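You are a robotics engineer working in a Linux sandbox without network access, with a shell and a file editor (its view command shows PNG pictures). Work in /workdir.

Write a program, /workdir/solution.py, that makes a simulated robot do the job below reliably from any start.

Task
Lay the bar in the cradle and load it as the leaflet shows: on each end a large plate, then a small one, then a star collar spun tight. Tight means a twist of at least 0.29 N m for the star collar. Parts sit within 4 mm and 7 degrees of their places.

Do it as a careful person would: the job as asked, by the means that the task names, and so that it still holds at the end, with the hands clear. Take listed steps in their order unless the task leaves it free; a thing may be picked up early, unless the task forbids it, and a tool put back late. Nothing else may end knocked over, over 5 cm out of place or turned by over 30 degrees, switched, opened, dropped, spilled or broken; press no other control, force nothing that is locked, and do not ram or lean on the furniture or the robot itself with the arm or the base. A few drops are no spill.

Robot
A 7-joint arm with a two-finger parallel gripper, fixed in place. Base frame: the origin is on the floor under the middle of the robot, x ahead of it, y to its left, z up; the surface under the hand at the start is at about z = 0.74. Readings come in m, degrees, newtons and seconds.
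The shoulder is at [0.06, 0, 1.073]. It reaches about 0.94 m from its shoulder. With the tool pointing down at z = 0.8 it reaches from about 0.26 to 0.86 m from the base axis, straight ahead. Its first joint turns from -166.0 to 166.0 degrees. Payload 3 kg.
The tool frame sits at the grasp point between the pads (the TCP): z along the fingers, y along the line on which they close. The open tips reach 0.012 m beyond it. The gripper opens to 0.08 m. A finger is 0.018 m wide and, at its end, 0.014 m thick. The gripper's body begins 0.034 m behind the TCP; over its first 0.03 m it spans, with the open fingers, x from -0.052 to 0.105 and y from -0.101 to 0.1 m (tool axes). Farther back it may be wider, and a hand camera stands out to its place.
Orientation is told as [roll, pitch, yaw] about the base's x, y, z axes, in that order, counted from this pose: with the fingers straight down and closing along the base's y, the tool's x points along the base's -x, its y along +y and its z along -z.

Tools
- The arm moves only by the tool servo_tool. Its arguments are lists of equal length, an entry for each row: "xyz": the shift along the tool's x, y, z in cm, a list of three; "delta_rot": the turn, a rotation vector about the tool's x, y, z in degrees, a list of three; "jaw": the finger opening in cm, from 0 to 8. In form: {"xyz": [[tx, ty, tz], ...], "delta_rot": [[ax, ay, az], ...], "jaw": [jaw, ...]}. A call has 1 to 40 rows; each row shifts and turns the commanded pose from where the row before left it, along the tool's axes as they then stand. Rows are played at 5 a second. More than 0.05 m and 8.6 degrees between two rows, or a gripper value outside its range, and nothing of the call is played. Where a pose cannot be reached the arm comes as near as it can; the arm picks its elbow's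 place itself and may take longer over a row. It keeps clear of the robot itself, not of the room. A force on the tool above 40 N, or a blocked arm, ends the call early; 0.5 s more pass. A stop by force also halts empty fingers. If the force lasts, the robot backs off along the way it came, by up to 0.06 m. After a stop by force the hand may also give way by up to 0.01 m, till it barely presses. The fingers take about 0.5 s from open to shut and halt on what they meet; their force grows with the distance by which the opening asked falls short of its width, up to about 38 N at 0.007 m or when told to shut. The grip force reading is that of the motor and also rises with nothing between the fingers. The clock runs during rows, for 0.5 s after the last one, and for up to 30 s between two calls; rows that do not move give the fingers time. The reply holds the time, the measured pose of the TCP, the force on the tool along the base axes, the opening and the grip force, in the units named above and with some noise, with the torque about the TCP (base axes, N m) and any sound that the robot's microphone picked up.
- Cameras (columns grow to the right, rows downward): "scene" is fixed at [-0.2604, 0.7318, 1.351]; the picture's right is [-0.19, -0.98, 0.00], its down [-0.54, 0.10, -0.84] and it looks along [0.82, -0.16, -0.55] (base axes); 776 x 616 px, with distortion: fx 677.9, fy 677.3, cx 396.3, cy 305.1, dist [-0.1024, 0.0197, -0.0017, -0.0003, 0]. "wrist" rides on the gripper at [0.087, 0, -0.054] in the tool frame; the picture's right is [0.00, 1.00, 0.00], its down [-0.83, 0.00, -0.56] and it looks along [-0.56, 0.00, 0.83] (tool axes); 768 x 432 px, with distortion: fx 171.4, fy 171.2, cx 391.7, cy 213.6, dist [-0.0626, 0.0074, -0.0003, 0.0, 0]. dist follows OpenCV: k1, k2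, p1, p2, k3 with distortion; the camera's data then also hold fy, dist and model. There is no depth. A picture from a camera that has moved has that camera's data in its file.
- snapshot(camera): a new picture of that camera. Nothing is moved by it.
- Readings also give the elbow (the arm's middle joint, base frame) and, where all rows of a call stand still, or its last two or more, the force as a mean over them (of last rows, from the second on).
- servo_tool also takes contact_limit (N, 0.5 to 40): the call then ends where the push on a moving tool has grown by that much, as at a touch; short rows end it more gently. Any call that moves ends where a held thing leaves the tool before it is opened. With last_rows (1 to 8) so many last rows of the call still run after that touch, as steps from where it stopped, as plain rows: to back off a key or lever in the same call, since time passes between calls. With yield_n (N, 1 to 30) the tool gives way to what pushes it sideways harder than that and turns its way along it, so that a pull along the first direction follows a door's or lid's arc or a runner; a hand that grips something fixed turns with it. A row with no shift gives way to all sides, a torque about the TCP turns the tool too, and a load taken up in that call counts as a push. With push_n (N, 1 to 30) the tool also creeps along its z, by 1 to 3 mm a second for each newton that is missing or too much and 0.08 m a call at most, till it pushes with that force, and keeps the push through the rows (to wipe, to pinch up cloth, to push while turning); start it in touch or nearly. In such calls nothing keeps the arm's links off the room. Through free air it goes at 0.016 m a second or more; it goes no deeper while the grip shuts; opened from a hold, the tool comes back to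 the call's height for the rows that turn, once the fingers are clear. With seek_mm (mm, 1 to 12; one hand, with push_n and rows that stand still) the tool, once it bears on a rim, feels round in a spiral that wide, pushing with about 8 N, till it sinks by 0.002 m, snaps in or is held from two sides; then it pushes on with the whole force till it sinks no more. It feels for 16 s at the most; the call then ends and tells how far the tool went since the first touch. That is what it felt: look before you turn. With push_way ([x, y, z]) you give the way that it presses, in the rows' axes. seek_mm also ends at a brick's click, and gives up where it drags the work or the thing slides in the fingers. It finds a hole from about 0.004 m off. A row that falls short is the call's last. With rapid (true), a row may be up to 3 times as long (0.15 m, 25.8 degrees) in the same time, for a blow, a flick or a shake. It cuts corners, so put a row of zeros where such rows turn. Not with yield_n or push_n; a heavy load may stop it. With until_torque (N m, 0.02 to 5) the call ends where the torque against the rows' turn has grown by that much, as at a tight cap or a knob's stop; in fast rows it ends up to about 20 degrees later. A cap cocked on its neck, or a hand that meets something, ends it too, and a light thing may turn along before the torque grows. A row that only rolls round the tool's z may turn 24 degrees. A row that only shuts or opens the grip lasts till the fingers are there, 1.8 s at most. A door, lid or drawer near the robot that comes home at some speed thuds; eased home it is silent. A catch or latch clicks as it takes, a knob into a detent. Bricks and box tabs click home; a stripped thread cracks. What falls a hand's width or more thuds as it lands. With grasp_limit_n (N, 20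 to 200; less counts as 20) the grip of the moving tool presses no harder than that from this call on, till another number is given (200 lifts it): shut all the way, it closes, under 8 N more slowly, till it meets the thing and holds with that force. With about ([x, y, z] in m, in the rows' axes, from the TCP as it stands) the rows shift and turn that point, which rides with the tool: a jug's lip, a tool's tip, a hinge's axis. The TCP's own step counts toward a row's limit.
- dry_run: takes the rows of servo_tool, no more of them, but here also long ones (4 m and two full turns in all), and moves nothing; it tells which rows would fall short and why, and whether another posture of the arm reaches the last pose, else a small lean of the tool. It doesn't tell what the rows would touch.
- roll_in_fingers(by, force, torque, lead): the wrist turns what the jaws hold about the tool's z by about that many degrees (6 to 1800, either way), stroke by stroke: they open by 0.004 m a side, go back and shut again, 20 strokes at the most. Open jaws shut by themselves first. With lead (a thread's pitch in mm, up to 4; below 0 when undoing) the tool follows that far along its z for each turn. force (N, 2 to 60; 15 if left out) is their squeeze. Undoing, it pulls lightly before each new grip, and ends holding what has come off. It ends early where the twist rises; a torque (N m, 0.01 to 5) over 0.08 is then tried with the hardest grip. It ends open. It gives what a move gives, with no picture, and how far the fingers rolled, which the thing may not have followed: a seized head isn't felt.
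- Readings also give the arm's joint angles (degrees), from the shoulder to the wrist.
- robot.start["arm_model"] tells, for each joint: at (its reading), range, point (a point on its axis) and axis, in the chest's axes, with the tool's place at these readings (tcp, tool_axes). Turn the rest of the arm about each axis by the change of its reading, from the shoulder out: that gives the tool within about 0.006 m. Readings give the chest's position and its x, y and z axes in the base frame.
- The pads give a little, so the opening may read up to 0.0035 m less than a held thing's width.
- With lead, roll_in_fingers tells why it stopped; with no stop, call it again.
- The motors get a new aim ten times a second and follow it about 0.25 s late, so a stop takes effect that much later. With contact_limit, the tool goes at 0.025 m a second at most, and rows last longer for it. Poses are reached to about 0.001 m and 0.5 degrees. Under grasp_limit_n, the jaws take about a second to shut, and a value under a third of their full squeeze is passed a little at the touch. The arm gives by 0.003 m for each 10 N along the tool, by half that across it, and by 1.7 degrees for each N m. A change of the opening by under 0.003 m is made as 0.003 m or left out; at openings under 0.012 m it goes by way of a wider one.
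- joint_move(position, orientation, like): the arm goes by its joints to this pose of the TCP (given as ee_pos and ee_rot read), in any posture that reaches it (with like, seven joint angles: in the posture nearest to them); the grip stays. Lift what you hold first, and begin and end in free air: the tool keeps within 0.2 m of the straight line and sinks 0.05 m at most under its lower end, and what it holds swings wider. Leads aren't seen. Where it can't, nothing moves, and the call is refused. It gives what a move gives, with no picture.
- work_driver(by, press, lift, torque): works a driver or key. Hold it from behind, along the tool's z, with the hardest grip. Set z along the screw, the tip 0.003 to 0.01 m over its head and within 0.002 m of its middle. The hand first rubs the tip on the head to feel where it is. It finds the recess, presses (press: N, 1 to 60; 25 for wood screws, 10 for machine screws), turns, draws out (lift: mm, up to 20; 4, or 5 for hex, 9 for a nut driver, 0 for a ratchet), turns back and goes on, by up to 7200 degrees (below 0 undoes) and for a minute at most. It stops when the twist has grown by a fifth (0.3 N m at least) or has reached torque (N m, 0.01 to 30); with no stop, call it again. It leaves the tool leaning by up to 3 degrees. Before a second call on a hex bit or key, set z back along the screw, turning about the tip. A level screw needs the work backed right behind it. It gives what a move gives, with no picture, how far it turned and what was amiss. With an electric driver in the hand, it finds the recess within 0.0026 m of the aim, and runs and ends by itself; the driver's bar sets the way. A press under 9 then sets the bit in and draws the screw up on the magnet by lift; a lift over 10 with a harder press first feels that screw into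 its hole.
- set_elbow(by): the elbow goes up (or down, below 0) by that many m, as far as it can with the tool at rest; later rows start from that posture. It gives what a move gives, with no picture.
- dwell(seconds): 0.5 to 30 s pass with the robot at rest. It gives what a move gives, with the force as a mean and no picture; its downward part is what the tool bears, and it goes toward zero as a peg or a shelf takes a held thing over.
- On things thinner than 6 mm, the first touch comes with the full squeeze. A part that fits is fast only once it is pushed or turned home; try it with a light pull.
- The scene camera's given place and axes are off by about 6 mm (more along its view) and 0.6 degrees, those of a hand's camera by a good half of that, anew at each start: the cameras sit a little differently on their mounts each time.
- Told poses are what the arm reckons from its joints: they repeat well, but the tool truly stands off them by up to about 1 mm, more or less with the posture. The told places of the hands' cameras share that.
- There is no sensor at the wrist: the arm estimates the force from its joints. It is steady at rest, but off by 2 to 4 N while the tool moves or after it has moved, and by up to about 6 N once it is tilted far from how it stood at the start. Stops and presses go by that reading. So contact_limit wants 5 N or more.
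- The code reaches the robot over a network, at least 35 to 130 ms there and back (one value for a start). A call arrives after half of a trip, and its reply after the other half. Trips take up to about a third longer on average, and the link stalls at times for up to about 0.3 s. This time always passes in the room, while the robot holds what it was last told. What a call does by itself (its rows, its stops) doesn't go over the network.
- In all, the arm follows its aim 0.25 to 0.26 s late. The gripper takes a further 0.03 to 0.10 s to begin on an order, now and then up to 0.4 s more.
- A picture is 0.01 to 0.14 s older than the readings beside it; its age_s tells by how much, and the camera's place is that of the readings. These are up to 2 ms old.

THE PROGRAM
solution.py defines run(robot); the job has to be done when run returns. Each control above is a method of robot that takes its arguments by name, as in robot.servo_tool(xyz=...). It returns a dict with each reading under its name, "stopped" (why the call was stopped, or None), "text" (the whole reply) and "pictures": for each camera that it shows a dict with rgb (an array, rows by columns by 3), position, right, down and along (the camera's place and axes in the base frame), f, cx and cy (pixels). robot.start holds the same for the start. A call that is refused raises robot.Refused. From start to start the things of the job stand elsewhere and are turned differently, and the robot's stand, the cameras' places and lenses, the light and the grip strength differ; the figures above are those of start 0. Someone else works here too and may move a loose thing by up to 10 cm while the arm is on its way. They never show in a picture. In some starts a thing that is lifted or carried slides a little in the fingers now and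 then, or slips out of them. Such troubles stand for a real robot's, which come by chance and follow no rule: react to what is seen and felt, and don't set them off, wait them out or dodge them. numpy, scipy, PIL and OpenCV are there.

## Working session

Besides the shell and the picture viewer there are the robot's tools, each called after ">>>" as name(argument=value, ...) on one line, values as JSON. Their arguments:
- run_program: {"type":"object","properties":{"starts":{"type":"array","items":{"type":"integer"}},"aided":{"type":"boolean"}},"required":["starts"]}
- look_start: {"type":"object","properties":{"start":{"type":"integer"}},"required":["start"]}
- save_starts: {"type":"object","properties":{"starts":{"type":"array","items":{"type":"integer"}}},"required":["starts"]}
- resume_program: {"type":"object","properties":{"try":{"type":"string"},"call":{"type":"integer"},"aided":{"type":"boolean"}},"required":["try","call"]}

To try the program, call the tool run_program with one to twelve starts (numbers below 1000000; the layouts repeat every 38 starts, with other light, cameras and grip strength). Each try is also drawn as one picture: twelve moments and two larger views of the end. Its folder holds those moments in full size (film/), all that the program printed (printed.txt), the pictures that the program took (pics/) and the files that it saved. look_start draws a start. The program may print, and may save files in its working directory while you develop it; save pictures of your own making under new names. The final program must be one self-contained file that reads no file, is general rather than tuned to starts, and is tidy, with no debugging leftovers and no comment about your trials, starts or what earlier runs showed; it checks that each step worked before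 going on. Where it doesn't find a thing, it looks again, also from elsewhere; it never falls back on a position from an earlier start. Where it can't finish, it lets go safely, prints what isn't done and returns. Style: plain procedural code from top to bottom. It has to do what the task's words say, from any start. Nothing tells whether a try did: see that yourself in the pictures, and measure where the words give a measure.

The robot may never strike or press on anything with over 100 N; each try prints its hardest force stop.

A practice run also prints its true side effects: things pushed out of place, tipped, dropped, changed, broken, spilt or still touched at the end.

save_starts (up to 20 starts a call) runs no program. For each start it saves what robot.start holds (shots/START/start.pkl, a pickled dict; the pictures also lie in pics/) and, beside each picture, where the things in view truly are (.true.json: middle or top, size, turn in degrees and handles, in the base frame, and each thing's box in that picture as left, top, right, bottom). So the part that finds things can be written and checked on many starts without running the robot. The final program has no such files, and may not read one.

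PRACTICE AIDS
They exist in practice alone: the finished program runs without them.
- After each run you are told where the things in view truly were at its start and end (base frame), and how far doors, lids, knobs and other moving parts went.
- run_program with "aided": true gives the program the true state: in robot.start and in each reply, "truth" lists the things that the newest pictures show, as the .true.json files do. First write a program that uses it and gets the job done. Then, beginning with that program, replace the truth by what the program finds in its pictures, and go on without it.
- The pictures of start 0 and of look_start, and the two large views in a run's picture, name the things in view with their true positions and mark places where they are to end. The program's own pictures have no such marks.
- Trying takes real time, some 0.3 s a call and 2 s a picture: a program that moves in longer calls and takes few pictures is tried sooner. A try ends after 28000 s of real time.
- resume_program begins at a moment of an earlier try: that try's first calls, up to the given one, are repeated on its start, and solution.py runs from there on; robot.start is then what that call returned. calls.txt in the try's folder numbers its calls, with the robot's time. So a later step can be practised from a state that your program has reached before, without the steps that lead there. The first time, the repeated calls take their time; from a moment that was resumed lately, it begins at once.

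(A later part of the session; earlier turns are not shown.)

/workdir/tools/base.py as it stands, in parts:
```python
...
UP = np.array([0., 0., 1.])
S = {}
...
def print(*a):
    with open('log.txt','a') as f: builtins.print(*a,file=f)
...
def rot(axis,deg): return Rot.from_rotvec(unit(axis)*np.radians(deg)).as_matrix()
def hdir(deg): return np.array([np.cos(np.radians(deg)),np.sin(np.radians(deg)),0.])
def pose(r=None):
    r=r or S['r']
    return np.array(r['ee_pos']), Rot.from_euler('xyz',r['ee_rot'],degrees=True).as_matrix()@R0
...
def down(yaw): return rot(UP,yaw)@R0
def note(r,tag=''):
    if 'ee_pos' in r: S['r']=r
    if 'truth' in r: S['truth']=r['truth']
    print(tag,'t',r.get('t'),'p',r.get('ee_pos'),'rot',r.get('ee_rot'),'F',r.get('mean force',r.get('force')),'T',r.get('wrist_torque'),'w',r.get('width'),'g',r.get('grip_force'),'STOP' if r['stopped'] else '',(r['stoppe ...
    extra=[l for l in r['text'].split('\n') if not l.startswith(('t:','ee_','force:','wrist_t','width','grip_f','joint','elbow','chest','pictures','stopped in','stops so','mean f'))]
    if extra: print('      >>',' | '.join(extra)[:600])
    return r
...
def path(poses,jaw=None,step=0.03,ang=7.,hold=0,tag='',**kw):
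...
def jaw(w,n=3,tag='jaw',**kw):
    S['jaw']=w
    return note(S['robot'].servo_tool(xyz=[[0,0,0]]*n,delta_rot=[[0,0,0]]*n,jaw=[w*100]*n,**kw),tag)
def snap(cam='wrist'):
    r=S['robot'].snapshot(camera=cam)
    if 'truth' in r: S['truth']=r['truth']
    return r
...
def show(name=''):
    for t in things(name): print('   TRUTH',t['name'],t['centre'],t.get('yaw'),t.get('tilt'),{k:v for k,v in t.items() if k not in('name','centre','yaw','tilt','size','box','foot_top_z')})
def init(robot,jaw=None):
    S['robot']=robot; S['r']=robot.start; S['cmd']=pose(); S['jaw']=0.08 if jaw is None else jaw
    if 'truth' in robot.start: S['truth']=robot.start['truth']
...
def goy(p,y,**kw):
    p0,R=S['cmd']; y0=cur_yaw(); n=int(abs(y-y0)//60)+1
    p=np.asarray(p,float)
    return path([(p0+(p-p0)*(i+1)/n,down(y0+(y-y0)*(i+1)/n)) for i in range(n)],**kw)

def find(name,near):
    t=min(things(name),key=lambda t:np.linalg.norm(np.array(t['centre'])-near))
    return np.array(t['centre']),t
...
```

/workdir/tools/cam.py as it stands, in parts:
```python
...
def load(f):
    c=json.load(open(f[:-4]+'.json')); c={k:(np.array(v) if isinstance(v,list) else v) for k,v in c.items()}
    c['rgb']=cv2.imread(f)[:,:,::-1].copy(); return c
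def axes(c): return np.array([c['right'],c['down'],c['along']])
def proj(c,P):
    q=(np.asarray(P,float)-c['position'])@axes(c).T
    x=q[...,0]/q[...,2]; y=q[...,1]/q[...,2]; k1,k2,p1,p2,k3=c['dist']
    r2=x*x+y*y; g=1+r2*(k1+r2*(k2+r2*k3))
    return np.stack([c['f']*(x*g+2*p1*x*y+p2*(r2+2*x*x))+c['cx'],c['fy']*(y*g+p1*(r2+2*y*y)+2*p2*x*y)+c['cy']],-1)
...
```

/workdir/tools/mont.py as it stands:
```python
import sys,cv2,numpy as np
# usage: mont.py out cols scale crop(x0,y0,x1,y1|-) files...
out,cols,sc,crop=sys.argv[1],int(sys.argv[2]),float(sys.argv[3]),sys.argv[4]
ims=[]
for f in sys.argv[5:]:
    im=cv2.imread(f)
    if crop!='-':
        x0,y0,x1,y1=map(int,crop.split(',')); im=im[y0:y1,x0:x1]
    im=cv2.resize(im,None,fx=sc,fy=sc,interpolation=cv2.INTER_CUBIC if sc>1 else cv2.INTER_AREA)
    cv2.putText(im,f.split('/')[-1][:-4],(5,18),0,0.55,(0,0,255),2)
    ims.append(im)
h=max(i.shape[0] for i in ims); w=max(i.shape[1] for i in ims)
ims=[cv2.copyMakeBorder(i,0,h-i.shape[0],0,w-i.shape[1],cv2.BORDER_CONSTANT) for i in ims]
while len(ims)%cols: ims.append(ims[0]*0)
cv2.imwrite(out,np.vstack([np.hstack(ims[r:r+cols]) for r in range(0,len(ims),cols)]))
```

```bash
cd /workdir && grep -E "^lift" runs/021_start37/log.txt | cut -c1-220; sed -n 1,12p runs/021_start37/log.txt | cut -c1-200; grep -B1 -A3 STOP runs/020_start37/log.txt | tail -12 | cut -c1-420; grep -h "^lift" runs/01[345]*/log.txt | cut -c1-200
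```

```text
lift t 30.9 p [0.5558, 0.4579, 0.92] rot [0.2, 0.0, 31.9] F [-0.88, -0.66, -5.09] T [0.02, -0.11, -0.01] w 0.013 g 28.9  
lift t 50.4 p [0.2052, 0.6251, 0.9197] rot [-0.1, -0.1, 52.2] F [-1.25, -0.64, -4.27] T [0.12, -0.23, -0.03] w 0.013 g 29.5  
lift t 70.9 p [0.5823, 0.4133, 0.9201] rot [0.0, -0.2, 31.7] F [0.2, -0.69, -2.97] T [0.03, -0.02, -0.09] w 0.0114 g 28.8  
lift t 97.2 p [0.1649, 0.6593, 0.9198] rot [-0.1, -0.1, 52.0] F [-1.51, -0.26, -2.9] T [-0.09, -0.32, 0.02] w 0.0114 g 29.6  
lift t 124.3 p [0.6108, 0.3704, 0.9] rot [0.0, -0.1, 121.7] F [-0.66, -0.02, -1.14] T [-0.04, -0.06, -0.13] w 0.0507 g 29.6  
lift t 433.6 p [0.1226, 0.6886, 0.8995] rot [-0.1, 0.1, -38.2] F [-0.06, -0.98, -2.49] T [0.22, -0.16, -0.05] w 0.0504 g 29.1  
 t 4.9 p [0.347, 0.4398, 0.9115] rot [-0.1, -0.1, 141.2] F [0.2, -1.9, -0.4] T [0.26, -0.03, -0.06] w 0.0801 g 0.1  
 t 6.2 p [0.3474, 0.4404, 0.8424] rot [0.0, -0.1, 141.1] F [0.1, 0.6, 0.5] T [-0.09, 0.0, -0.02] w 0.0801 g 0.1  
 t 7.8 p [0.3475, 0.4403, 0.7657] rot [-0.8, 0.0, 141.0] F [-1.17, -3.23, 8.55] T [0.2, -0.31, 0.02] w 0.0796 g 0.1  
jaw t 10.6 p [0.3472, 0.4402, 0.7614] rot [0.2, 0.2, 141.0] F [0.65, -2.08, 0.35] T [0.24, 0.04, 0.1] w 0.0276 g 29.4  
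 t 13.1 p [0.3469, 0.4406, 0.8718] rot [0.1, 0.1, 141.0] F [-0.37, -0.13, -9.05] T [-0.03, -0.26, 0.02] w 0.0276 g 28.6  
 t 14.7 p [0.4168, 0.5587, 0.8741] rot [0.1, 0.0, 135.1] F [-1.1, -0.1, -9.0] T [-0.05, -0.06, -0.01] w 0.0276 g 29.1  
 t 15.6 p [0.417, 0.5592, 0.8545] rot [0.0, -0.1, 135.1] F [-0.7, -0.6, -8.6] T [0.13, -0.11, -0.1] w 0.0276 g 29.2  
bar down t 17.6 p [0.4174, 0.5592, 0.8246] rot [0.0, -0.1, 135.1] F [-0.4, 1.1, -6.2] T [0.07, -0.01, -0.02] w 0.0276 g 28.7  
jaw t 19.2 p [0.4174, 0.5592, 0.8235] rot [0.0, -0.1, 135.1] F [0.27, 0.15, -1.13] T [-0.05, 0.15, -0.05] w 0.0497 g 0.0  
 t 20.8 p [0.417, 0.5586, 0.9453] rot [0.0, -0.1, 135.0] F [-0.2, -0.5, 1.0] T [0.12, -0.1, -0.1] w 0.0497 g 0.0  
 t 24.8 p [0.5563, 0.4584, 0.9295] rot [0.3, 0.0, 31.8] F [-0.7, -0.4, -0.5] T [-0.04, -0.1, -0.04] w 0.0356 g 0.0  
 t 25.9 p [0.5561, 0.4581, 0.8799] rot [0.3, -0.1, 31.9] F [0.9, -0.5, -0.4] T [0.09, 0.04, -0.14] w 0.0356 g 0.0  
jaw t 569.7 p [0.4876, 0.4912, 0.8281] rot [18.1, -14.6, 130.4] F [-0.86, -0.9, 0.29] T [0.03, -0.07, -0.03] w 0.0655 g 0.0  
 t 572.1 p [0.4858, 0.4885, 0.8274] rot [-30.7, -13.0, 142.6] F [-0.2, -0.2, -1.2] T [0.08, -0.07, 0.01] w 0.0655 g 0.1  
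--
## press 12 [0.4179, 0.559, 0.8242] [-5.5, -9.9, 22.6]
 t 609.5 p [0.4179, 0.559, 0.8239] rot [-0.3, -0.3, 134.9] F [-1.1, -4.5, 3.8] T [0.01, 0.1, 0.04] w 0.0276 g 29.1 STOP stopped in row 2: the force on the tool passed its limit at 40 N (the readings are from af
## press 14 [0.4179, 0.559, 0.8239] [-1.1, -4.5, 3.8] 0.0276 29.1
 t 612.1 p [0.4179, 0.559, 0.8239] rot [-0.3, -0.3, 134.9] F [-1.55, -4.42, 4.17] T [-0.14, -0.05, -0.07] w 0.0276 g 29.3  
## press 14 [0.4179, 0.559, 0.8239] [-1.5, -4.4, 4.2]
 t 613.2 p [0.4177, 0.5592, 0.8226] rot [-0.6, -0.3, 135.0] F [-5.59, -10.71, 22.72] T [-0.16, -0.14, -0.17] w 0.0276 g 29.4 STOP stopped in row 3: the force on the tool passed its limit at 40 N (the readings are from af
## press 16 [0.4177, 0.5592, 0.8226] [-2.2, -4.9, 2.6] 0.0276 29.4
 t 615.8 p [0.4177, 0.5592, 0.8226] rot [-0.6, -0.3, 135.0] F [-2.37, -5.06, 2.83] T [-0.09, -0.06, -0.04] w 0.0276 g 29.1  
## press 16 [0.4177, 0.5592, 0.8226] [-2.4, -5.1, 2.8]
lift t 30.3 p [0.6251, 0.2546, 0.92] rot [0.0, 0.0, 18.9] F [-0.77, 0.43, -3.67] T [0.26, -0.21, -0.12] w 0.013 g 40.7  
lift t 49.7 p [0.6398, 0.2052, 0.9208] rot [0.1, 0.1, 19.0] F [-1.81, -0.49, -1.79] T [0.21, -0.05, -0.1] w 0.0114 g 41.0  
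lift t 74.8 p [0.6596, 0.1572, 0.9002] rot [0.1, -0.1, 109.0] F [-1.05, -0.23, -0.6] T [-0.02, -0.07, -0.08] w 0.0504 g 41.2  
lift t 29.9 p [0.6255, 0.2552, 0.9206] rot [0.1, 0.0, 19.5] F [-0.15, -0.82, -3.46] T [0.16, 0.18, 0.06] w 0.013 g 41.1  
lift t 49.6 p [0.6413, 0.2063, 0.9202] rot [0.0, 0.1, 19.4] F [-0.81, 0.58, -2.15] T [0.21, -0.11, -0.23] w 0.0114 g 40.9  
lift t 75.2 p [0.6595, 0.1579, 0.8998] rot [-0.1, -0.1, 109.1] F [-0.65, -0.28, -0.61] T [0.19, -0.21, 0.07] w 0.0504 g 41.2  
lift t 30.4 p [0.5559, 0.4576, 0.9214] rot [-0.1, 0.3, 31.8] F [-0.29, -0.94, -4.47] T [0.06, 0.02, -0.18] w 0.013 g 28.7  
lift t 52.4 p [0.5822, 0.4127, 0.9212] rot [0.1, 0.0, 31.5] F [0.01, 0.33, -2.59] T [-0.09, 0.0, -0.09] w 0.0114 g 28.9  
lift t 78.1 p [0.6105, 0.3696, 0.9003] rot [0.0, 0.2, 121.5] F [-1.28, -0.49, -1.62] T [-0.07, -0.11, -0.11] w 0.0507 g 29.1  
```

```bash
cd /workdir && cat > exp.py <<'E'
def run(robot):
    init(robot,0.066)
    c=np.array([0.417,0.5585,0.825]); e=-45; u=hdir(e); v=np.cross(UP,u); Rv=down(135)
    p0=pose()[0]; goy(p0+[0,0,0.05],-45)
    note(robot.joint_move(position=list(c+u*0.12+[0,0,0.15]),orientation=[0,0,135],like=[50,40,0,70,0,60,-80]),'jm'); S['cmd']=(c+u*0.12+[0,0,0.15],down(135)); print(S['r']['joint angles'])
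    def rep(tag,r):
        p,R=pose(); d=p-c
        F=np.array(r.get('mean force',r['force']))
        print('   ##',tag,'tq %.2f'%(np.array(r['wrist_torque'])@u),'Fz %.1f Fax %.1f Flat %.1f'%(F[2],F@u,F@np.cross(UP,u)),'ax %.1f lat %.1f z %.1f'%(d@u*1e3,d@np.cross(UP,u)*1e3,d[2]*1e3),'w',r['width'],r['grip_force'],'bar',find('bar',c)[1]['foot_top_z'],'col',find('collar',c+u*.1)[1]['foot_top_z'],'sm',find('small',c+u*.1)[1]['foot_top_z'],'lg',find('large',c+u*.1)[1]['foot_top_z'])
    goy(c+v*0.015+UP*0.1,135,jaw=0.07); goy(c+v*0.015,135,hold=2); snap()
    for w in (0.062,0.058,0.055,0.052,0.049,0.046):
        r=jaw(w,3); rep('w%.3f'%w,r)
        if abs(S['r']['force'][0])>16: break
    jaw(0.07); goy(c+v*0.015+UP*0.1,135); snap(); show('cradle')
    def test(tag,th,z0,n=12):
        Q=rot(-u,th); Rd=Q@rot(UP,-9)@rot(v,20)@Rv
        def P(z,x=0): return c+u*(0.0935+x)+Q@(-v*0.0055+UP*z)
        path([(P(0.06,0.01),Rd),(P(0.03,0.01),Rd)],jaw=0.078)
        r=path([(P(0.02),Rd),(P(z0),Rd)],step=0.005,hold=2); snap(); rep(tag+' at',r)
        r=jaw(0,4); snap(); rep(tag+' shut',r)
        for k in range(1,n):
            r=path([(P(z0-0.002*k)-v*0.0006*k,Rd)],hold=2); snap(); rep('push%d'%(2*k),r)
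            if r['force'][2]>27 or (pose()[0]-c)@(Q@UP)<-0.004: break
        r=path([(pose()[0],Rd)],hold=2)
        r=jaw(0.078,3)
        path([(P(0.06,0.01),Rd)]); snap(); rep('up',r)
    test('diff',-12,0.008)
    test('diff',0,0.008)
    test('diff',0,0.008)
    test('diff',10,0.008)
E
cat tools/base.py exp.py > solution.py
```

```text
(no output)
```

>>> resume_program(try="021_start37", call=458, aided=true)

```text
start 37: the program ran to its end; ended at 871 s after 124 calls; force stops 0; side effects: none; picture: runs/025_start37/film.png
truly, at the start (base frame, m): dumbbell cradle middle [0.417, 0.559, 0.788], turned -45.0 degrees; dumbbell bar middle [0.347, 0.44, 0.762], turned -129.0 degrees; large weight plate middle [0.205, 0.625, 0.794], turned 53.0 degrees; small weight plate middle [0.165, 0.659, 0.784], turned -127.0 degrees; large weight plate middle [0.556, 0.458, 0.794], turned -147.0 degrees; small weight plate middle [0.582, 0.412, 0.784], turned 33.0 degrees; star collar middle [0.123, 0.689, 0.772], turned 136.0 degrees; star collar middle [0.611, 0.369, 0.772], turned -64.0 degrees; plate stand middle [0.583, 0.413, 0.751], turned -57.0 degrees
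truly, at the end (base frame, m): dumbbell cradle middle [0.416, 0.558, 0.788], turned -44.0 degrees; dumbbell bar middle [0.415, 0.559, 0.825], turned -135.0 degrees; large weight plate middle [0.367, 0.606, 0.824], turned 46.0 degrees; small weight plate middle [0.358, 0.615, 0.824], turned -134.0 degrees; large weight plate middle [0.463, 0.512, 0.824], turned -135.0 degrees; small weight plate middle [0.472, 0.504, 0.825], turned -135.0 degrees; star collar middle [0.347, 0.625, 0.825], turned -135.0 degrees; star collar middle [0.482, 0.493, 0.825], turned -135.0 degrees; plate stand middle [0.583, 0.414, 0.751], turned -57.0 degrees; leaflet middle [0.575, 0.697, 0.873], turned -43.0 degrees; plate stand middle [0.164, 0.658, 0.751], turned -37.0 degrees
```

```bash
cd /workdir && grep -E "##|>>|STOP" runs/025_start37/log.txt | cut -c1-220
```

```text
   ## w0.062 tq 0.08 Fz -0.3 Fax -0.3 Flat -1.0 ax 0.3 lat 15.1 z -0.3 w 0.0616 0.1 bar [0.8, 0.85] col [0.8, 0.85] sm [0.782, 0.866] lg [0.771, 0.877]
   ## w0.058 tq 0.09 Fz 0.2 Fax -0.1 Flat -3.3 ax 0.1 lat 14.6 z -0.6 w 0.058 1.2 bar [0.8, 0.85] col [0.8, 0.85] sm [0.782, 0.866] lg [0.771, 0.877]
   ## w0.055 tq -0.04 Fz 0.5 Fax 0.4 Flat -4.0 ax 0.1 lat 13.1 z -0.8 w 0.0556 2.2 bar [0.8, 0.85] col [0.8, 0.85] sm [0.782, 0.866] lg [0.771, 0.877]
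   ## w0.052 tq 0.08 Fz 0.7 Fax 1.1 Flat -7.7 ax 0.1 lat 12.1 z -0.9 w 0.053 4.1 bar [0.8, 0.85] col [0.8, 0.85] sm [0.782, 0.866] lg [0.771, 0.877]
   ## w0.049 tq 0.06 Fz 0.5 Fax 1.0 Flat -11.5 ax 0.0 lat 11.5 z -1.0 w 0.0512 5.9 bar [0.8, 0.85] col [0.8, 0.85] sm [0.782, 0.866] lg [0.771, 0.877]
   ## w0.046 tq 0.18 Fz 1.3 Fax 2.0 Flat -16.0 ax 0.1 lat 10.2 z -1.1 w 0.0489 7.3 bar [0.8, 0.85] col [0.8, 0.85] sm [0.782, 0.866] lg [0.771, 0.877]
   ## diff at tq 0.08 Fz -1.0 Fax -0.3 Flat 0.0 ax 93.8 lat -6.9 z 6.5 w 0.0785 0.1 bar [0.8, 0.85] col [0.8, 0.85] sm [0.782, 0.866] lg [0.771, 0.877]
   ## diff shut tq 0.20 Fz -0.4 Fax -0.9 Flat -1.8 ax 94.3 lat -7.0 z 6.9 w 0.0627 28.9 bar [0.8, 0.85] col [0.8, 0.85] sm [0.784, 0.866] lg [0.771, 0.876]
   ## push2 tq 0.21 Fz 3.4 Fax -1.0 Flat -3.1 ax 94.3 lat -7.0 z 6.8 w 0.0627 29.5 bar [0.8, 0.85] col [0.8, 0.85] sm [0.784, 0.866] lg [0.771, 0.876]
   ## push4 tq 0.18 Fz 5.5 Fax 0.1 Flat -2.5 ax 94.2 lat -7.1 z 6.1 w 0.0627 29.0 bar [0.8, 0.85] col [0.801, 0.849] sm [0.785, 0.865] lg [0.772, 0.876]
   ## push6 tq 0.03 Fz 8.8 Fax 0.1 Flat -2.3 ax 94.4 lat -7.0 z 5.3 w 0.0624 28.8 bar [0.8, 0.85] col [0.8, 0.849] sm [0.786, 0.864] lg [0.772, 0.876]
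   ## push8 tq 0.00 Fz 10.9 Fax 0.4 Flat -3.0 ax 94.3 lat -7.0 z 4.6 w 0.0624 29.2 bar [0.8, 0.85] col [0.8, 0.85] sm [0.786, 0.864] lg [0.772, 0.876]
   ## push10 tq 0.00 Fz 14.1 Fax 0.9 Flat -4.0 ax 94.4 lat -6.9 z 4.0 w 0.0624 28.8 bar [0.8, 0.85] col [0.799, 0.85] sm [0.786, 0.864] lg [0.772, 0.875]
   ## push12 tq 0.00 Fz 15.8 Fax -0.2 Flat -2.4 ax 94.5 lat -6.9 z 3.5 w 0.0621 28.9 bar [0.8, 0.849] col [0.799, 0.851] sm [0.786, 0.864] lg [0.773, 0.875]
   ## push14 tq -0.01 Fz 17.9 Fax 0.3 Flat -2.4 ax 94.5 lat -6.9 z 2.9 w 0.0621 28.6 bar [0.8, 0.849] col [0.798, 0.851] sm [0.787, 0.863] lg [0.773, 0.875]
   ## push16 tq 0.35 Fz 12.7 Fax 1.0 Flat 0.5 ax 95.0 lat -6.0 z -1.6 w 0.0616 29.2 bar [0.8, 0.85] col [0.796, 0.853] sm [0.786, 0.864] lg [0.772, 0.876]
   ## push18 tq 0.34 Fz 14.6 Fax 1.6 Flat -1.3 ax 95.0 lat -6.0 z -1.8 w 0.0616 28.9 bar [0.8, 0.85] col [0.796, 0.853] sm [0.786, 0.864] lg [0.772, 0.876]
   ## push20 tq 0.28 Fz 11.1 Fax 0.8 Flat 3.5 ax 95.2 lat -5.9 z -5.9 w 0.0598 29.3 bar [0.799, 0.85] col [0.794, 0.856] sm [0.785, 0.865] lg [0.771, 0.877]
   ## up tq -0.03 Fz -0.6 Fax -0.5 Flat 0.1 ax 103.9 lat -18.5 z 57.5 w 0.0777 0.1 bar [0.8, 0.85] col [0.794, 0.856] sm [0.785, 0.865] lg [0.771, 0.877]
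   ## diff at tq 0.21 Fz -0.8 Fax 0.9 Flat -0.7 ax 93.5 lat -5.7 z 7.7 w 0.0777 0.1 bar [0.8, 0.85] col [0.794, 0.856] sm [0.785, 0.865] lg [0.771, 0.877]
   ## diff shut tq 0.20 Fz 1.1 Fax 0.4 Flat -3.6 ax 94.3 lat -6.2 z 8.9 w 0.0595 28.8 bar [0.798, 0.851] col [0.793, 0.857] sm [0.783, 0.867] lg [0.769, 0.879]
   ## push2 tq 0.18 Fz 5.4 Fax 0.2 Flat -5.8 ax 94.3 lat -6.1 z 8.9 w 0.0595 29.1 bar [0.798, 0.851] col [0.793, 0.857] sm [0.783, 0.867] lg [0.769, 0.879]
   ## push4 tq 0.13 Fz 8.6 Fax 0.6 Flat -2.8 ax 94.3 lat -6.2 z 8.9 w 0.0595 28.8 bar [0.799, 0.851] col [0.793, 0.857] sm [0.783, 0.867] lg [0.769, 0.879]
   ## push6 tq 0.19 Fz 12.2 Fax -1.0 Flat -2.3 ax 94.3 lat -6.2 z 8.8 w 0.0595 28.7 bar [0.799, 0.851] col [0.793, 0.857] sm [0.783, 0.867] lg [0.769, 0.879]
   ## push8 tq 0.18 Fz 16.3 Fax -1.2 Flat -3.9 ax 94.3 lat -6.2 z 8.8 w 0.0595 28.9 bar [0.799, 0.851] col [0.793, 0.857] sm [0.783, 0.867] lg [0.769, 0.879]
   ## push10 tq 0.32 Fz 19.2 Fax -1.7 Flat -2.2 ax 94.4 lat -6.4 z 8.6 w 0.0595 28.6 bar [0.799, 0.851] col [0.793, 0.857] sm [0.783, 0.866] lg [0.769, 0.879]
   ## push12 tq 0.27 Fz 22.9 Fax -1.2 Flat -2.2 ax 94.7 lat -6.4 z 7.7 w 0.0595 29.2 bar [0.799, 0.851] col [0.793, 0.857] sm [0.783, 0.867] lg [0.769, 0.879]
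   ## push14 tq 0.33 Fz 25.1 Fax 0.0 Flat -1.8 ax 94.8 lat -6.3 z 7.3 w 0.0595 29.2 bar [0.799, 0.851] col [0.793, 0.857] sm [0.783, 0.867] lg [0.769, 0.879]
   ## push16 tq 0.49 Fz 26.4 Fax 0.5 Flat 0.2 ax 94.7 lat -6.0 z 7.3 w 0.0595 29.1 bar [0.799, 0.851] col [0.793, 0.857] sm [0.783, 0.867] lg [0.769, 0.879]
   ## push18 tq 0.48 Fz 28.6 Fax 1.7 Flat -0.6 ax 95.0 lat -5.7 z 6.2 w 0.0598 28.8 bar [0.798, 0.852] col [0.793, 0.857] sm [0.783, 0.867] lg [0.769, 0.879]
   ## up tq -0.09 Fz 0.5 Fax -0.9 Flat 0.0 ax 103.3 lat -5.7 z 59.3 w 0.0777 0.1 bar [0.799, 0.85] col [0.794, 0.856] sm [0.785, 0.865] lg [0.771, 0.877]
   ## diff at tq 0.03 Fz -0.7 Fax 0.0 Flat 0.3 ax 93.5 lat -5.2 z 7.7 w 0.0777 0.0 bar [0.799, 0.85] col [0.794, 0.856] sm [0.785, 0.865] lg [0.771, 0.877]
   ## diff shut tq 0.28 Fz 2.2 Fax 0.6 Flat -5.0 ax 94.1 lat -5.9 z 9.0 w 0.0598 29.0 bar [0.798, 0.851] col [0.793, 0.857] sm [0.783, 0.867] lg [0.769, 0.879]
   ## push2 tq 0.28 Fz 5.9 Fax -0.7 Flat -4.4 ax 94.1 lat -5.9 z 9.0 w 0.0598 28.3 bar [0.799, 0.851] col [0.793, 0.857] sm [0.783, 0.867] lg [0.769, 0.879]
   ## push4 tq 0.31 Fz 9.3 Fax 0.5 Flat -4.5 ax 94.2 lat -5.9 z 8.9 w 0.0598 29.2 bar [0.799, 0.851] col [0.793, 0.857] sm [0.783, 0.867] lg [0.769, 0.879]
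   ## push6 tq 0.35 Fz 12.7 Fax -0.7 Flat -4.1 ax 94.1 lat -6.0 z 8.9 w 0.0598 29.0 bar [0.799, 0.851] col [0.793, 0.857] sm [0.783, 0.867] lg [0.769, 0.879]
   ## push8 tq 0.36 Fz 16.7 Fax -0.8 Flat -5.8 ax 94.1 lat -6.0 z 8.9 w 0.0598 29.1 bar [0.799, 0.851] col [0.793, 0.857] sm [0.783, 0.867] lg [0.769, 0.879]
   ## push10 tq 0.43 Fz 20.2 Fax -1.1 Flat -3.9 ax 94.1 lat -6.2 z 8.7 w 0.0598 29.0 bar [0.799, 0.851] col [0.793, 0.857] sm [0.784, 0.866] lg [0.769, 0.878]
   ## push12 tq 0.44 Fz 24.3 Fax -1.3 Flat -5.2 ax 94.2 lat -6.2 z 8.6 w 0.0598 29.5 bar [0.799, 0.851] col [0.793, 0.857] sm [0.784, 0.866] lg [0.77, 0.878]
   ## push14 tq 0.50 Fz 28.0 Fax -2.7 Flat -4.2 ax 94.3 lat -6.3 z 8.5 w 0.0598 29.0 bar [0.799, 0.851] col [0.793, 0.856] sm [0.784, 0.866] lg [0.77, 0.878]
   ## up tq 0.18 Fz -0.3 Fax -0.8 Flat -0.5 ax 103.8 lat -5.8 z 59.1 w 0.0777 0.0 bar [0.8, 0.85] col [0.794, 0.856] sm [0.785, 0.865] lg [0.771, 0.877]
   ## diff at tq 0.04 Fz 0.8 Fax 0.3 Flat -0.6 ax 93.6 lat -3.5 z 8.9 w 0.0777 0.0 bar [0.8, 0.85] col [0.794, 0.856] sm [0.785, 0.865] lg [0.771, 0.877]
   ## diff shut tq 0.11 Fz 0.5 Fax 1.8 Flat -0.6 ax 93.9 lat -3.8 z 9.1 w 0.0627 29.1 bar [0.8, 0.85] col [0.794, 0.856] sm [0.785, 0.865] lg [0.771, 0.876]
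   ## push2 tq 0.12 Fz 3.3 Fax 1.9 Flat 2.2 ax 94.0 lat -4.0 z 9.3 w 0.0627 29.2 bar [0.8, 0.85] col [0.794, 0.856] sm [0.785, 0.864] lg [0.772, 0.876]
   ## push4 tq 0.08 Fz 7.4 Fax 1.8 Flat 0.8 ax 94.0 lat -4.0 z 9.3 w 0.0627 28.9 bar [0.8, 0.85] col [0.794, 0.856] sm [0.785, 0.864] lg [0.772, 0.876]
   ## push6 tq 0.07 Fz 10.4 Fax 1.9 Flat 3.5 ax 94.0 lat -4.1 z 9.3 w 0.0627 28.9 bar [0.8, 0.85] col [0.794, 0.856] sm [0.785, 0.864] lg [0.772, 0.876]
   ## push8 tq 0.12 Fz 13.1 Fax 0.9 Flat 4.3 ax 94.3 lat -4.3 z 9.1 w 0.0627 29.1 bar [0.8, 0.85] col [0.794, 0.856] sm [0.785, 0.864] lg [0.772, 0.876]
   ## push10 tq 0.08 Fz 15.8 Fax 1.4 Flat 4.8 ax 94.4 lat -4.3 z 8.3 w 0.0624 29.0 bar [0.8, 0.85] col [0.794, 0.856] sm [0.785, 0.864] lg [0.772, 0.876]
   ## push12 tq 0.01 Fz 17.6 Fax 0.8 Flat 8.5 ax 94.5 lat -4.5 z 7.9 w 0.0624 29.0 bar [0.8, 0.85] col [0.794, 0.856] sm [0.785, 0.864] lg [0.772, 0.876]
   ## push14 tq -0.11 Fz 20.9 Fax 2.3 Flat 8.2 ax 94.6 lat -4.7 z 7.0 w 0.0627 28.9 bar [0.8, 0.85] col [0.794, 0.856] sm [0.786, 0.864] lg [0.772, 0.876]
   ## push16 tq -0.03 Fz 23.4 Fax 1.8 Flat 10.0 ax 94.6 lat -4.8 z 6.7 w 0.0629 28.7 bar [0.8, 0.85] col [0.794, 0.856] sm [0.786, 0.864] lg [0.772, 0.876]
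   ## push18 tq 0.17 Fz 13.9 Fax 3.9 Flat 11.0 ax 96.6 lat -6.8 z -0.9 w 0.0621 29.0 bar [0.8, 0.85] col [0.794, 0.856] sm [0.785, 0.865] lg [0.771, 0.877]
   ## push20 tq 0.24 Fz 14.3 Fax 4.4 Flat 11.1 ax 96.6 lat -6.8 z -1.1 w 0.0621 29.5 bar [0.8, 0.85] col [0.794, 0.856] sm [0.785, 0.865] lg [0.771, 0.877]
   ## push22 tq 0.40 Fz 16.9 Fax 4.3 Flat 12.8 ax 96.6 lat -6.8 z -1.4 w 0.0621 28.8 bar [0.799, 0.85] col [0.793, 0.856] sm [0.785, 0.865] lg [0.771, 0.877]
   ## up tq 0.13 Fz 0.4 Fax 0.3 Flat -1.3 ax 104.1 lat 4.7 z 60.2 w 0.078 0.2 bar [0.799, 0.85] col [0.793, 0.856] sm [0.784, 0.865] lg [0.77, 0.877]
```

```bash
cd /workdir && cat > tools/lay.py <<'E'
import json, numpy as np, cv2
def things(i):
    th={}
    for c in ('scene','wrist'):
        for t in json.load(open(f'shots/{i}/pics/000_{c}.true.json'))['things']:
            th[(t['name'],tuple(t['centre']))]=t
    return list(th.values())
def h(d): return np.array([np.cos(np.radians(d)),np.sin(np.radians(d))])
if __name__=='__main__':
  for i in range(38):
    T=things(i); g=lambda n:[t for t in T if n in t['name']]
    c=g('cradle')[0]; C=np.array(c['centre'][:2]); b=g('bar')[0]; B=np.array(b['centre'][:2]); ub=h(b['yaw']+90)
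    s=np.clip((C-B)@ub,-.108,.108); db=np.linalg.norm(B+s*ub-C)
    o=f"{i:2d} r{np.hypot(C[0]-.06,C[1]):.2f} az{np.degrees(np.arctan2(C[1],C[0]-.06)):4.0f} cyaw{c['yaw']%180:4.0f} baryaw{(b['yaw']+90)%180:4.0f} dbar {db:.3f}"
    for l in g('leaflet'):
        n=h(l['yaw']+90); n*=np.sign(n@C); L=np.array(l['centre'][:2]); o+=f" leaf yaw{l['yaw']%180:4.0f} gap {(L-C)@n-0.0965:.3f} along {(L-C)@h(l['yaw']):.2f}"
    for l in g('large'): o+=f" L{np.linalg.norm(np.array(l['centre'][:2])-C):.2f}"
    print(o)
E
python3 tools/lay.py
```

```text
 0 r0.78 az  54 cyaw  24 baryaw 133 dbar 0.139 L0.20 L0.31
 1 r0.69 az  52 cyaw 132 baryaw 136 dbar 0.157 L0.27 L0.29
 2 r0.68 az  61 cyaw  35 baryaw 138 dbar 0.149 L0.37 L0.22
 3 r0.66 az  42 cyaw  26 baryaw 137 dbar 0.177 L0.21 L0.37
 4 r0.74 az   6 cyaw 108 baryaw  92 dbar 0.163 L0.24 L0.21
 5 r0.76 az  48 cyaw 170 baryaw 135 dbar 0.165 L0.31 L0.25
 6 r0.68 az  54 cyaw  67 baryaw 134 dbar 0.168 leaf yaw 135 gap 0.109 along -0.04 L0.26 L0.20
 7 r0.78 az  68 cyaw  33 baryaw 138 dbar 0.177 L0.21 L0.27
 8 r0.73 az  49 cyaw  53 baryaw 141 dbar 0.125 L0.34 L0.26
 9 r0.72 az  68 cyaw  86 baryaw 131 dbar 0.160 L0.22 L0.32
10 r0.82 az  68 cyaw  75 baryaw 138 dbar 0.157 L0.20 L0.28
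11 r0.71 az  55 cyaw  37 baryaw 137 dbar 0.130 L0.27 L0.19
12 r0.75 az  46 cyaw  73 baryaw 143 dbar 0.146 L0.29 L0.28
13 r0.70 az  57 cyaw  36 baryaw 137 dbar 0.121 L0.24 L0.22
14 r0.71 az  60 cyaw 132 baryaw 131 dbar 0.154 L0.20 L0.25
15 r0.66 az  42 cyaw 123 baryaw 146 dbar 0.141 L0.27 L0.17
16 r0.71 az  58 cyaw  25 baryaw 129 dbar 0.143 L0.24 L0.26
17 r0.77 az  54 cyaw 144 baryaw 139 dbar 0.183 L0.24 L0.20
18 r0.79 az  57 cyaw 128 baryaw 121 dbar 0.175 L0.31 L0.23
19 r0.77 az  65 cyaw  43 baryaw 130 dbar 0.120 L0.17 L0.38
20 r0.72 az  64 cyaw  61 baryaw 148 dbar 0.182 L0.28 L0.16
21 r0.65 az  44 cyaw 135 baryaw 141 dbar 0.134 L0.30 L0.22
22 r0.60 az  41 cyaw  25 baryaw 140 dbar 0.141 leaf yaw 135 gap 0.106 along -0.05 L0.31 L0.17
23 r0.57 az  23 cyaw  44 baryaw 130 dbar 0.131 leaf yaw 135 gap 0.138 along -0.18 L0.35 L0.20
24 r0.73 az  54 cyaw  33 baryaw 147 dbar 0.153 L0.34 L0.22
25 r0.76 az  64 cyaw 162 baryaw 125 dbar 0.148 L0.19 L0.30
26 r0.63 az  61 cyaw  11 baryaw 135 dbar 0.142 L0.28 L0.22
27 r0.65 az  53 cyaw 135 baryaw 131 dbar 0.146 L0.30 L0.23
28 r0.74 az  64 cyaw  25 baryaw 139 dbar 0.162 L0.26 L0.23
29 r0.63 az  60 cyaw  15 baryaw 136 dbar 0.143 L0.29 L0.20
30 r0.76 az  58 cyaw  55 baryaw 127 dbar 0.141 L0.21 L0.37
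31 r0.69 az  34 cyaw 126 baryaw 144 dbar 0.161 L0.40 L0.20
32 r0.66 az  53 cyaw 162 baryaw 136 dbar 0.159 L0.32 L0.25
33 r0.72 az  66 cyaw 121 baryaw 130 dbar 0.179 L0.25 L0.33
34 r0.74 az  55 cyaw  44 baryaw 141 dbar 0.133 L0.22 L0.23
35 r0.70 az  39 cyaw 133 baryaw 168 dbar 0.129 L0.38 L0.18
36 r0.69 az  64 cyaw  22 baryaw 138 dbar 0.163 L0.19 L0.36
37 r0.66 az  57 cyaw 135 baryaw 141 dbar 0.137 L0.22 L0.17
```

```bash
cd /workdir && cat > tools/topview.py <<'E'
import sys; sys.path.insert(0,'tools')
from cam import *; from lay import things
ims=[]
for i in map(int,sys.argv[1:]):
    c=load(f'shots/{i}/pics/000_scene.png'); s=0.0035
    X,Y=np.meshgrid(np.arange(-0.1,1.1,s),np.arange(1.1,-0.35,-s))
    P=np.stack([X,Y,X*0+0.74],-1); uv=proj(c,P).astype(np.float32)
    q=(P-c['position'])@axes(c).T; bad=(q[...,2]<0.1)|(np.hypot(q[...,0],q[...,1])>q[...,2]*0.9); uv[bad]=-10
    im=cv2.remap(c['rgb'][:,:,::-1],uv[...,0],uv[...,1],cv2.INTER_LINEAR)
    px=lambda p:(int((p[0]+0.1)/s),int((1.1-p[1])/s))
    for r in (0.6,0.8): cv2.circle(im,px((0.06,0)),int(r/s),(0,0,255),1)
    for t in things(i): cv2.circle(im,px(t['centre']),2,(255,0,0),-1)
    cv2.putText(im,str(i),(5,20),0,0.7,(0,255,255),2); ims.append(im)
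while len(ims)%5: ims.append(ims[0]*0)
cv2.imwrite('out/top.png',np.vstack([np.hstack(ims[r:r+5]) for r in range(0,len(ims),5)]))
E
python3 tools/topview.py 0 1 2 3 4 5 6 7 8 9 10 11 12 13 14 15 16 17 18 19
```

```text
(no output)
```

View /workdir/out/top.png

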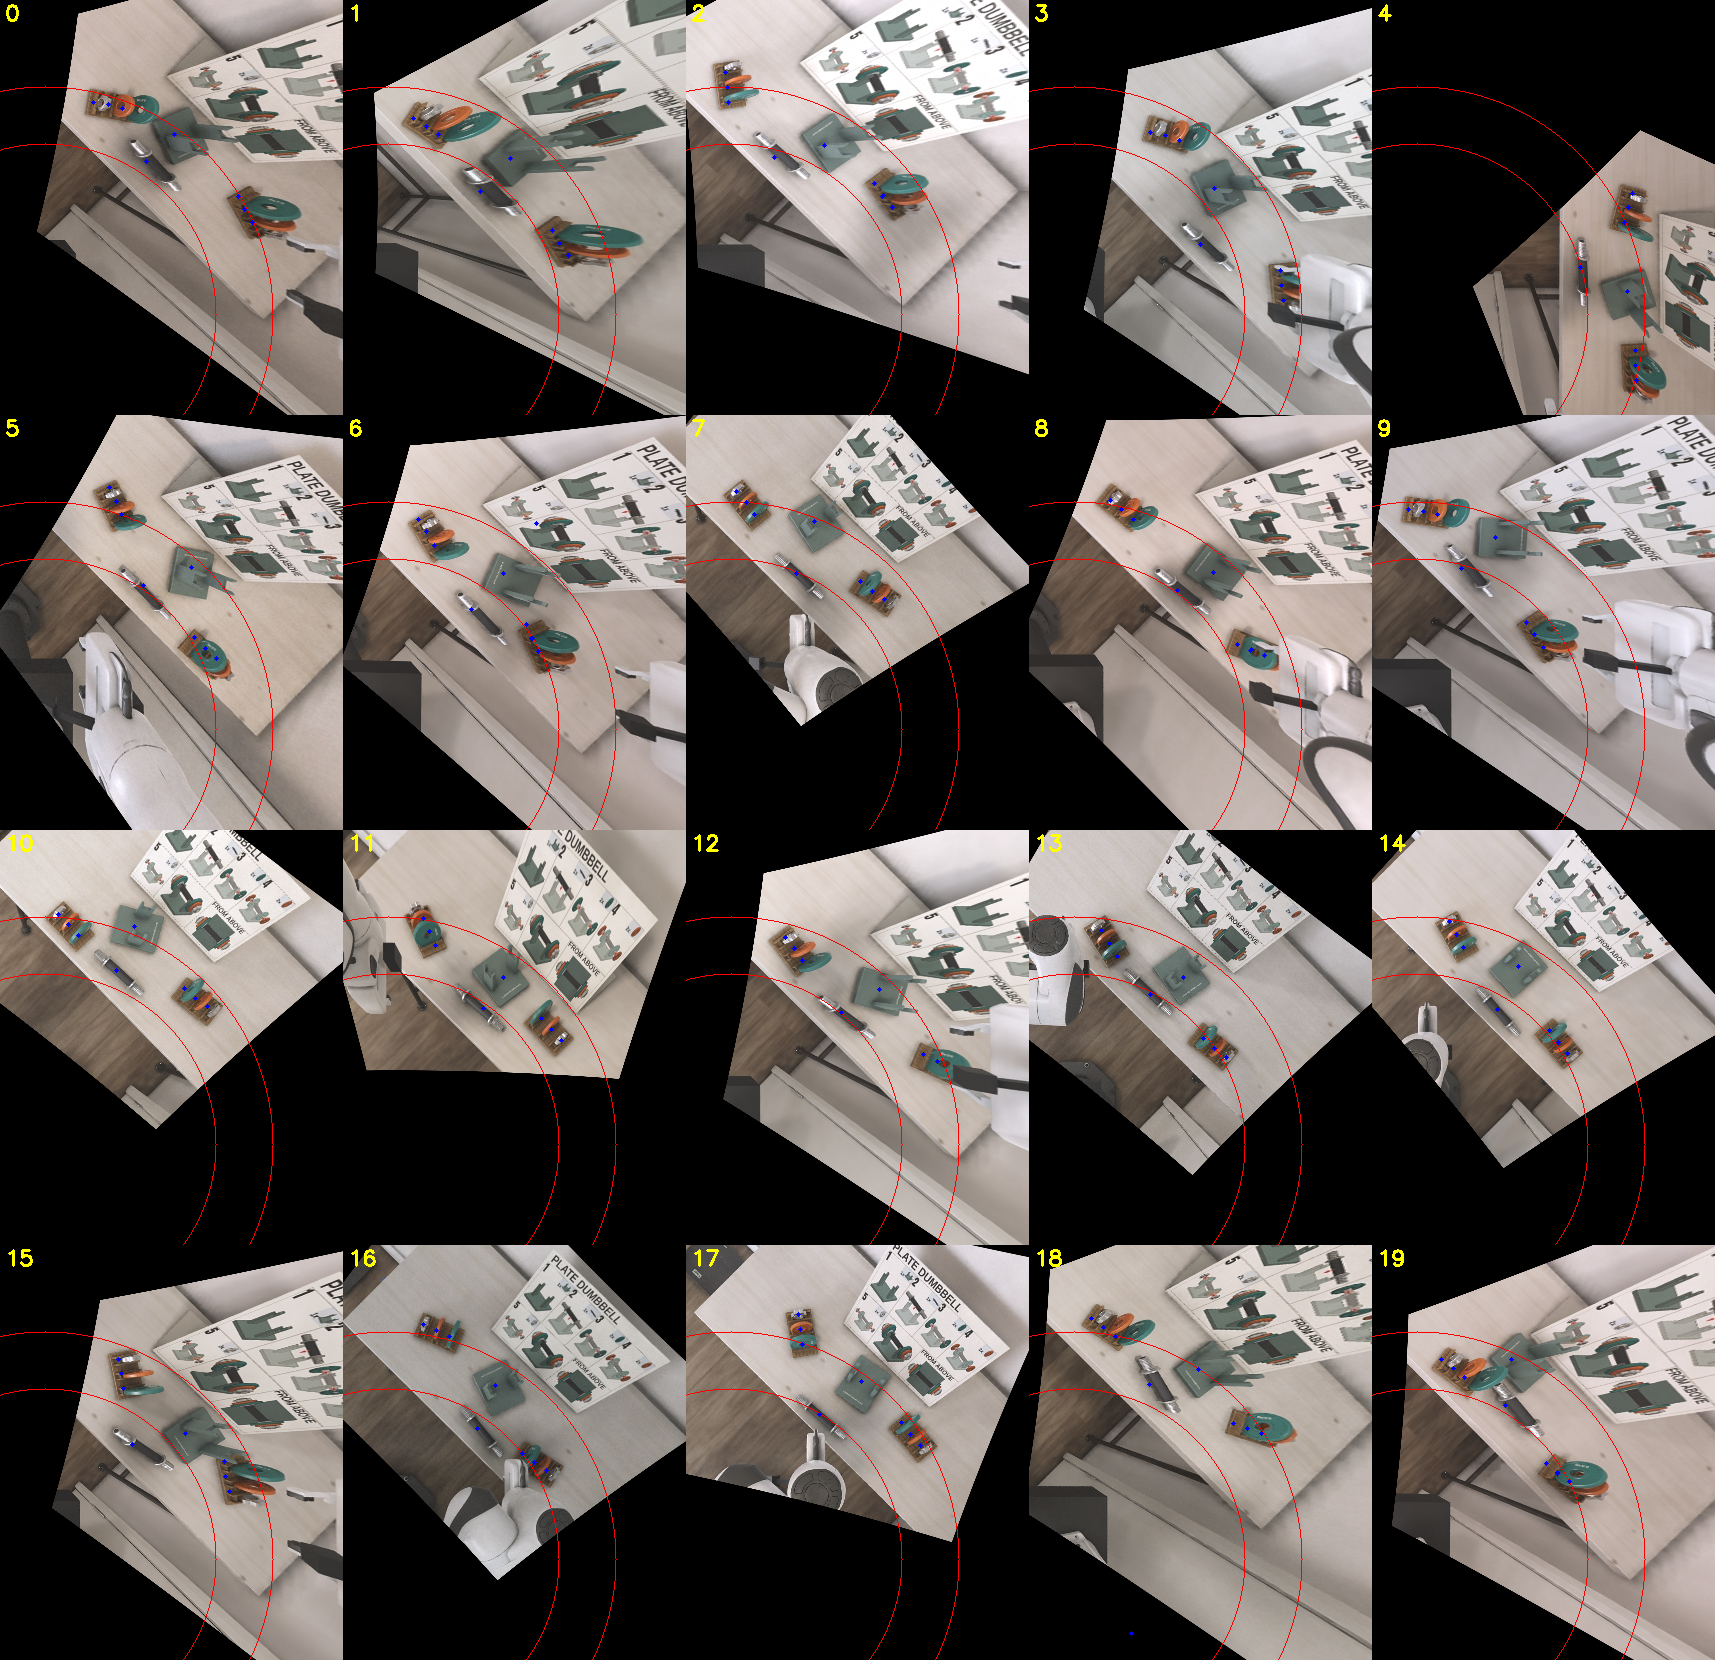

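```bash
cd /workdir && python3 tools/mont.py out/m.png 3 0.75 - $(for i in 1 2 3 4 5 7 10 11 13 16 20 23; do echo shots/$i/pics/000_wrist.png; done); python3 - <<'E'
import pickle,numpy as np
for i in range(0,40,3):
    s=pickle.load(open(f'shots/{i}/start.pkl','rb')); w=s['pictures']['wrist']
    print(i,s['ee_pos'],s['ee_rot'],s['width'],round(w['f'],1),round(w['cx'],1),round(w['cy'],1),w['dist'],np.round(np.array(w['position'])-s['ee_pos'],4),w['rgb'].shape)
print(s['arm_model'])
E
```

```text
0 [0.3348, 0.4485, 1.0508] [0.0, 0.0, 0.0] 0.0799 171.4 391.7 213.6 [-0.0626  0.0074 -0.0003  0.      0.    ] [-0.0864 -0.0001  0.0533] (432, 768, 3)
3 [0.4253, 0.2348, 1.0161] [0.0, -0.1, 0.0] 0.08 171.4 391.7 213.6 [-0.0626  0.0074 -0.0003  0.      0.    ] [-0.0868 -0.0007  0.0534] (432, 768, 3)
6 [0.4259, 0.3638, 1.0001] [0.0, -0.1, 0.0] 0.0799 171.4 391.7 213.6 [-0.0626  0.0074 -0.0003  0.      0.    ] [-0.0862 -0.0002  0.0533] (432, 768, 3)
9 [0.2257, 0.4493, 1.0133] [0.0, 0.0, 0.0] 0.0801 171.4 391.7 213.6 [-0.0626  0.0074 -0.0003  0.      0.    ] [-0.0873  0.      0.0536] (432, 768, 3)
12 [0.3175, 0.4611, 1.0905] [0.0, 0.0, 0.0] 0.08 171.4 391.7 213.6 [-0.0626  0.0074 -0.0003  0.      0.    ] [-0.087   0.0004  0.0532] (432, 768, 3)
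15 [0.3487, 0.3843, 1.0535] [0.1, 0.0, -0.1] 0.08 171.4 391.7 213.6 [-0.0626  0.0074 -0.0003  0.      0.    ] [-0.0868 -0.0003  0.0531] (432, 768, 3)
18 [0.3636, 0.136, 1.0734] [0.0, 0.0, 0.0] 0.08 171.4 391.7 213.6 [-0.0626  0.0074 -0.0003  0.      0.    ] [-0.0858 -0.0003  0.0532] (432, 768, 3)
21 [0.3673, 0.3138, 1.0586] [0.0, 0.0, 0.0] 0.08 171.4 391.7 213.6 [-0.0626  0.0074 -0.0003  0.      0.    ] [-0.0867  0.0004  0.0534] (432, 768, 3)
24 [-0.0437, 0.408, 1.0326] [0.0, 0.0, 0.0] 0.08 171.4 391.7 213.6 [-0.0626  0.0074 -0.0003  0.      0.    ] [-0.0863  0.0003  0.0533] (432, 768, 3)
27 [0.4341, 0.2166, 1.0105] [0.0, 0.0, 0.0] 0.0801 171.4 391.7 213.6 [-0.0626  0.0074 -0.0003  0.      0.    ] [-0.0871  0.0008  0.053 ] (432, 768, 3)
30 [0.3881, 0.1336, 1.0857] [0.0, -0.1, 0.0] 0.08 171.4 391.7 213.6 [-0.0626  0.0074 -0.0003  0.      0.    ] [-0.0872  0.0002  0.0535] (432, 768, 3)
33 [0.1254, 0.5369, 1.0145] [0.0, 0.0, 0.0] 0.08 171.4 391.7 213.6 [-0.0626  0.0074 -0.0003  0.      0.    ] [-0.0874  0.0001  0.0533] (432, 768, 3)
36 [0.1272, 0.4211, 1.0878] [0.1, -0.1, 0.0] 0.08 171.4 391.7 213.6 [-0.0626  0.0074 -0.0003  0.      0.    ] [-0.087   0.0002  0.0535] (432, 768, 3)
39 [0.4744, 0.1012, 1.0416] [0.0, 0.0, 0.0] 0.0799 171.4 391.7 213.6 [-0.0626  0.0074 -0.0003  0.      0.    ] [-0.0869 -0.0004  0.0534] (432, 768, 3)
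{'at': [13.77, -18.9, -0.03, 143.48, -0.05, 55.42, 13.73], 'range': [[-164.0, 164.0], [-99.0, 99.0], [-164.0, 164.0], [6.0, 174.0], [-164.0, 164.0], [-33.0, 179.0], [-209.0, 119.0]], 'point': [[0.06, 0.0, 0.0], [0.06, 0.0, 0.0], [-0.0394, -0.0244, 0.299], [0.0364, -0.0058, 0.3257], [0.389, 0.0804, 0.1756], [0.389, 0.0804, 0.1756], [0.4745, 0.1013, 0.0686]], 'axis': [[0.0, 0.0, 1.0], [-0.2381, 0.9713, 0.0], [-0.3146, -0.0771, 0.9461], [-0.2375, 0.9714, 0.0002], [0.7997, 0.1956, -0.5676], [-0.238, 0.9713, -0.0005], [0.0001, -0.0005, -1.0]], 'slides': [False, False, False, False, False, False, False], 'tcp': [0.4745, 0.1012, -0.0314], 'tool_axes': [[-1.0, -0.0007, -0.0001], [-0.0007, 1.0, -0.0005], [0.0001, -0.0005, -1.0]]}
```

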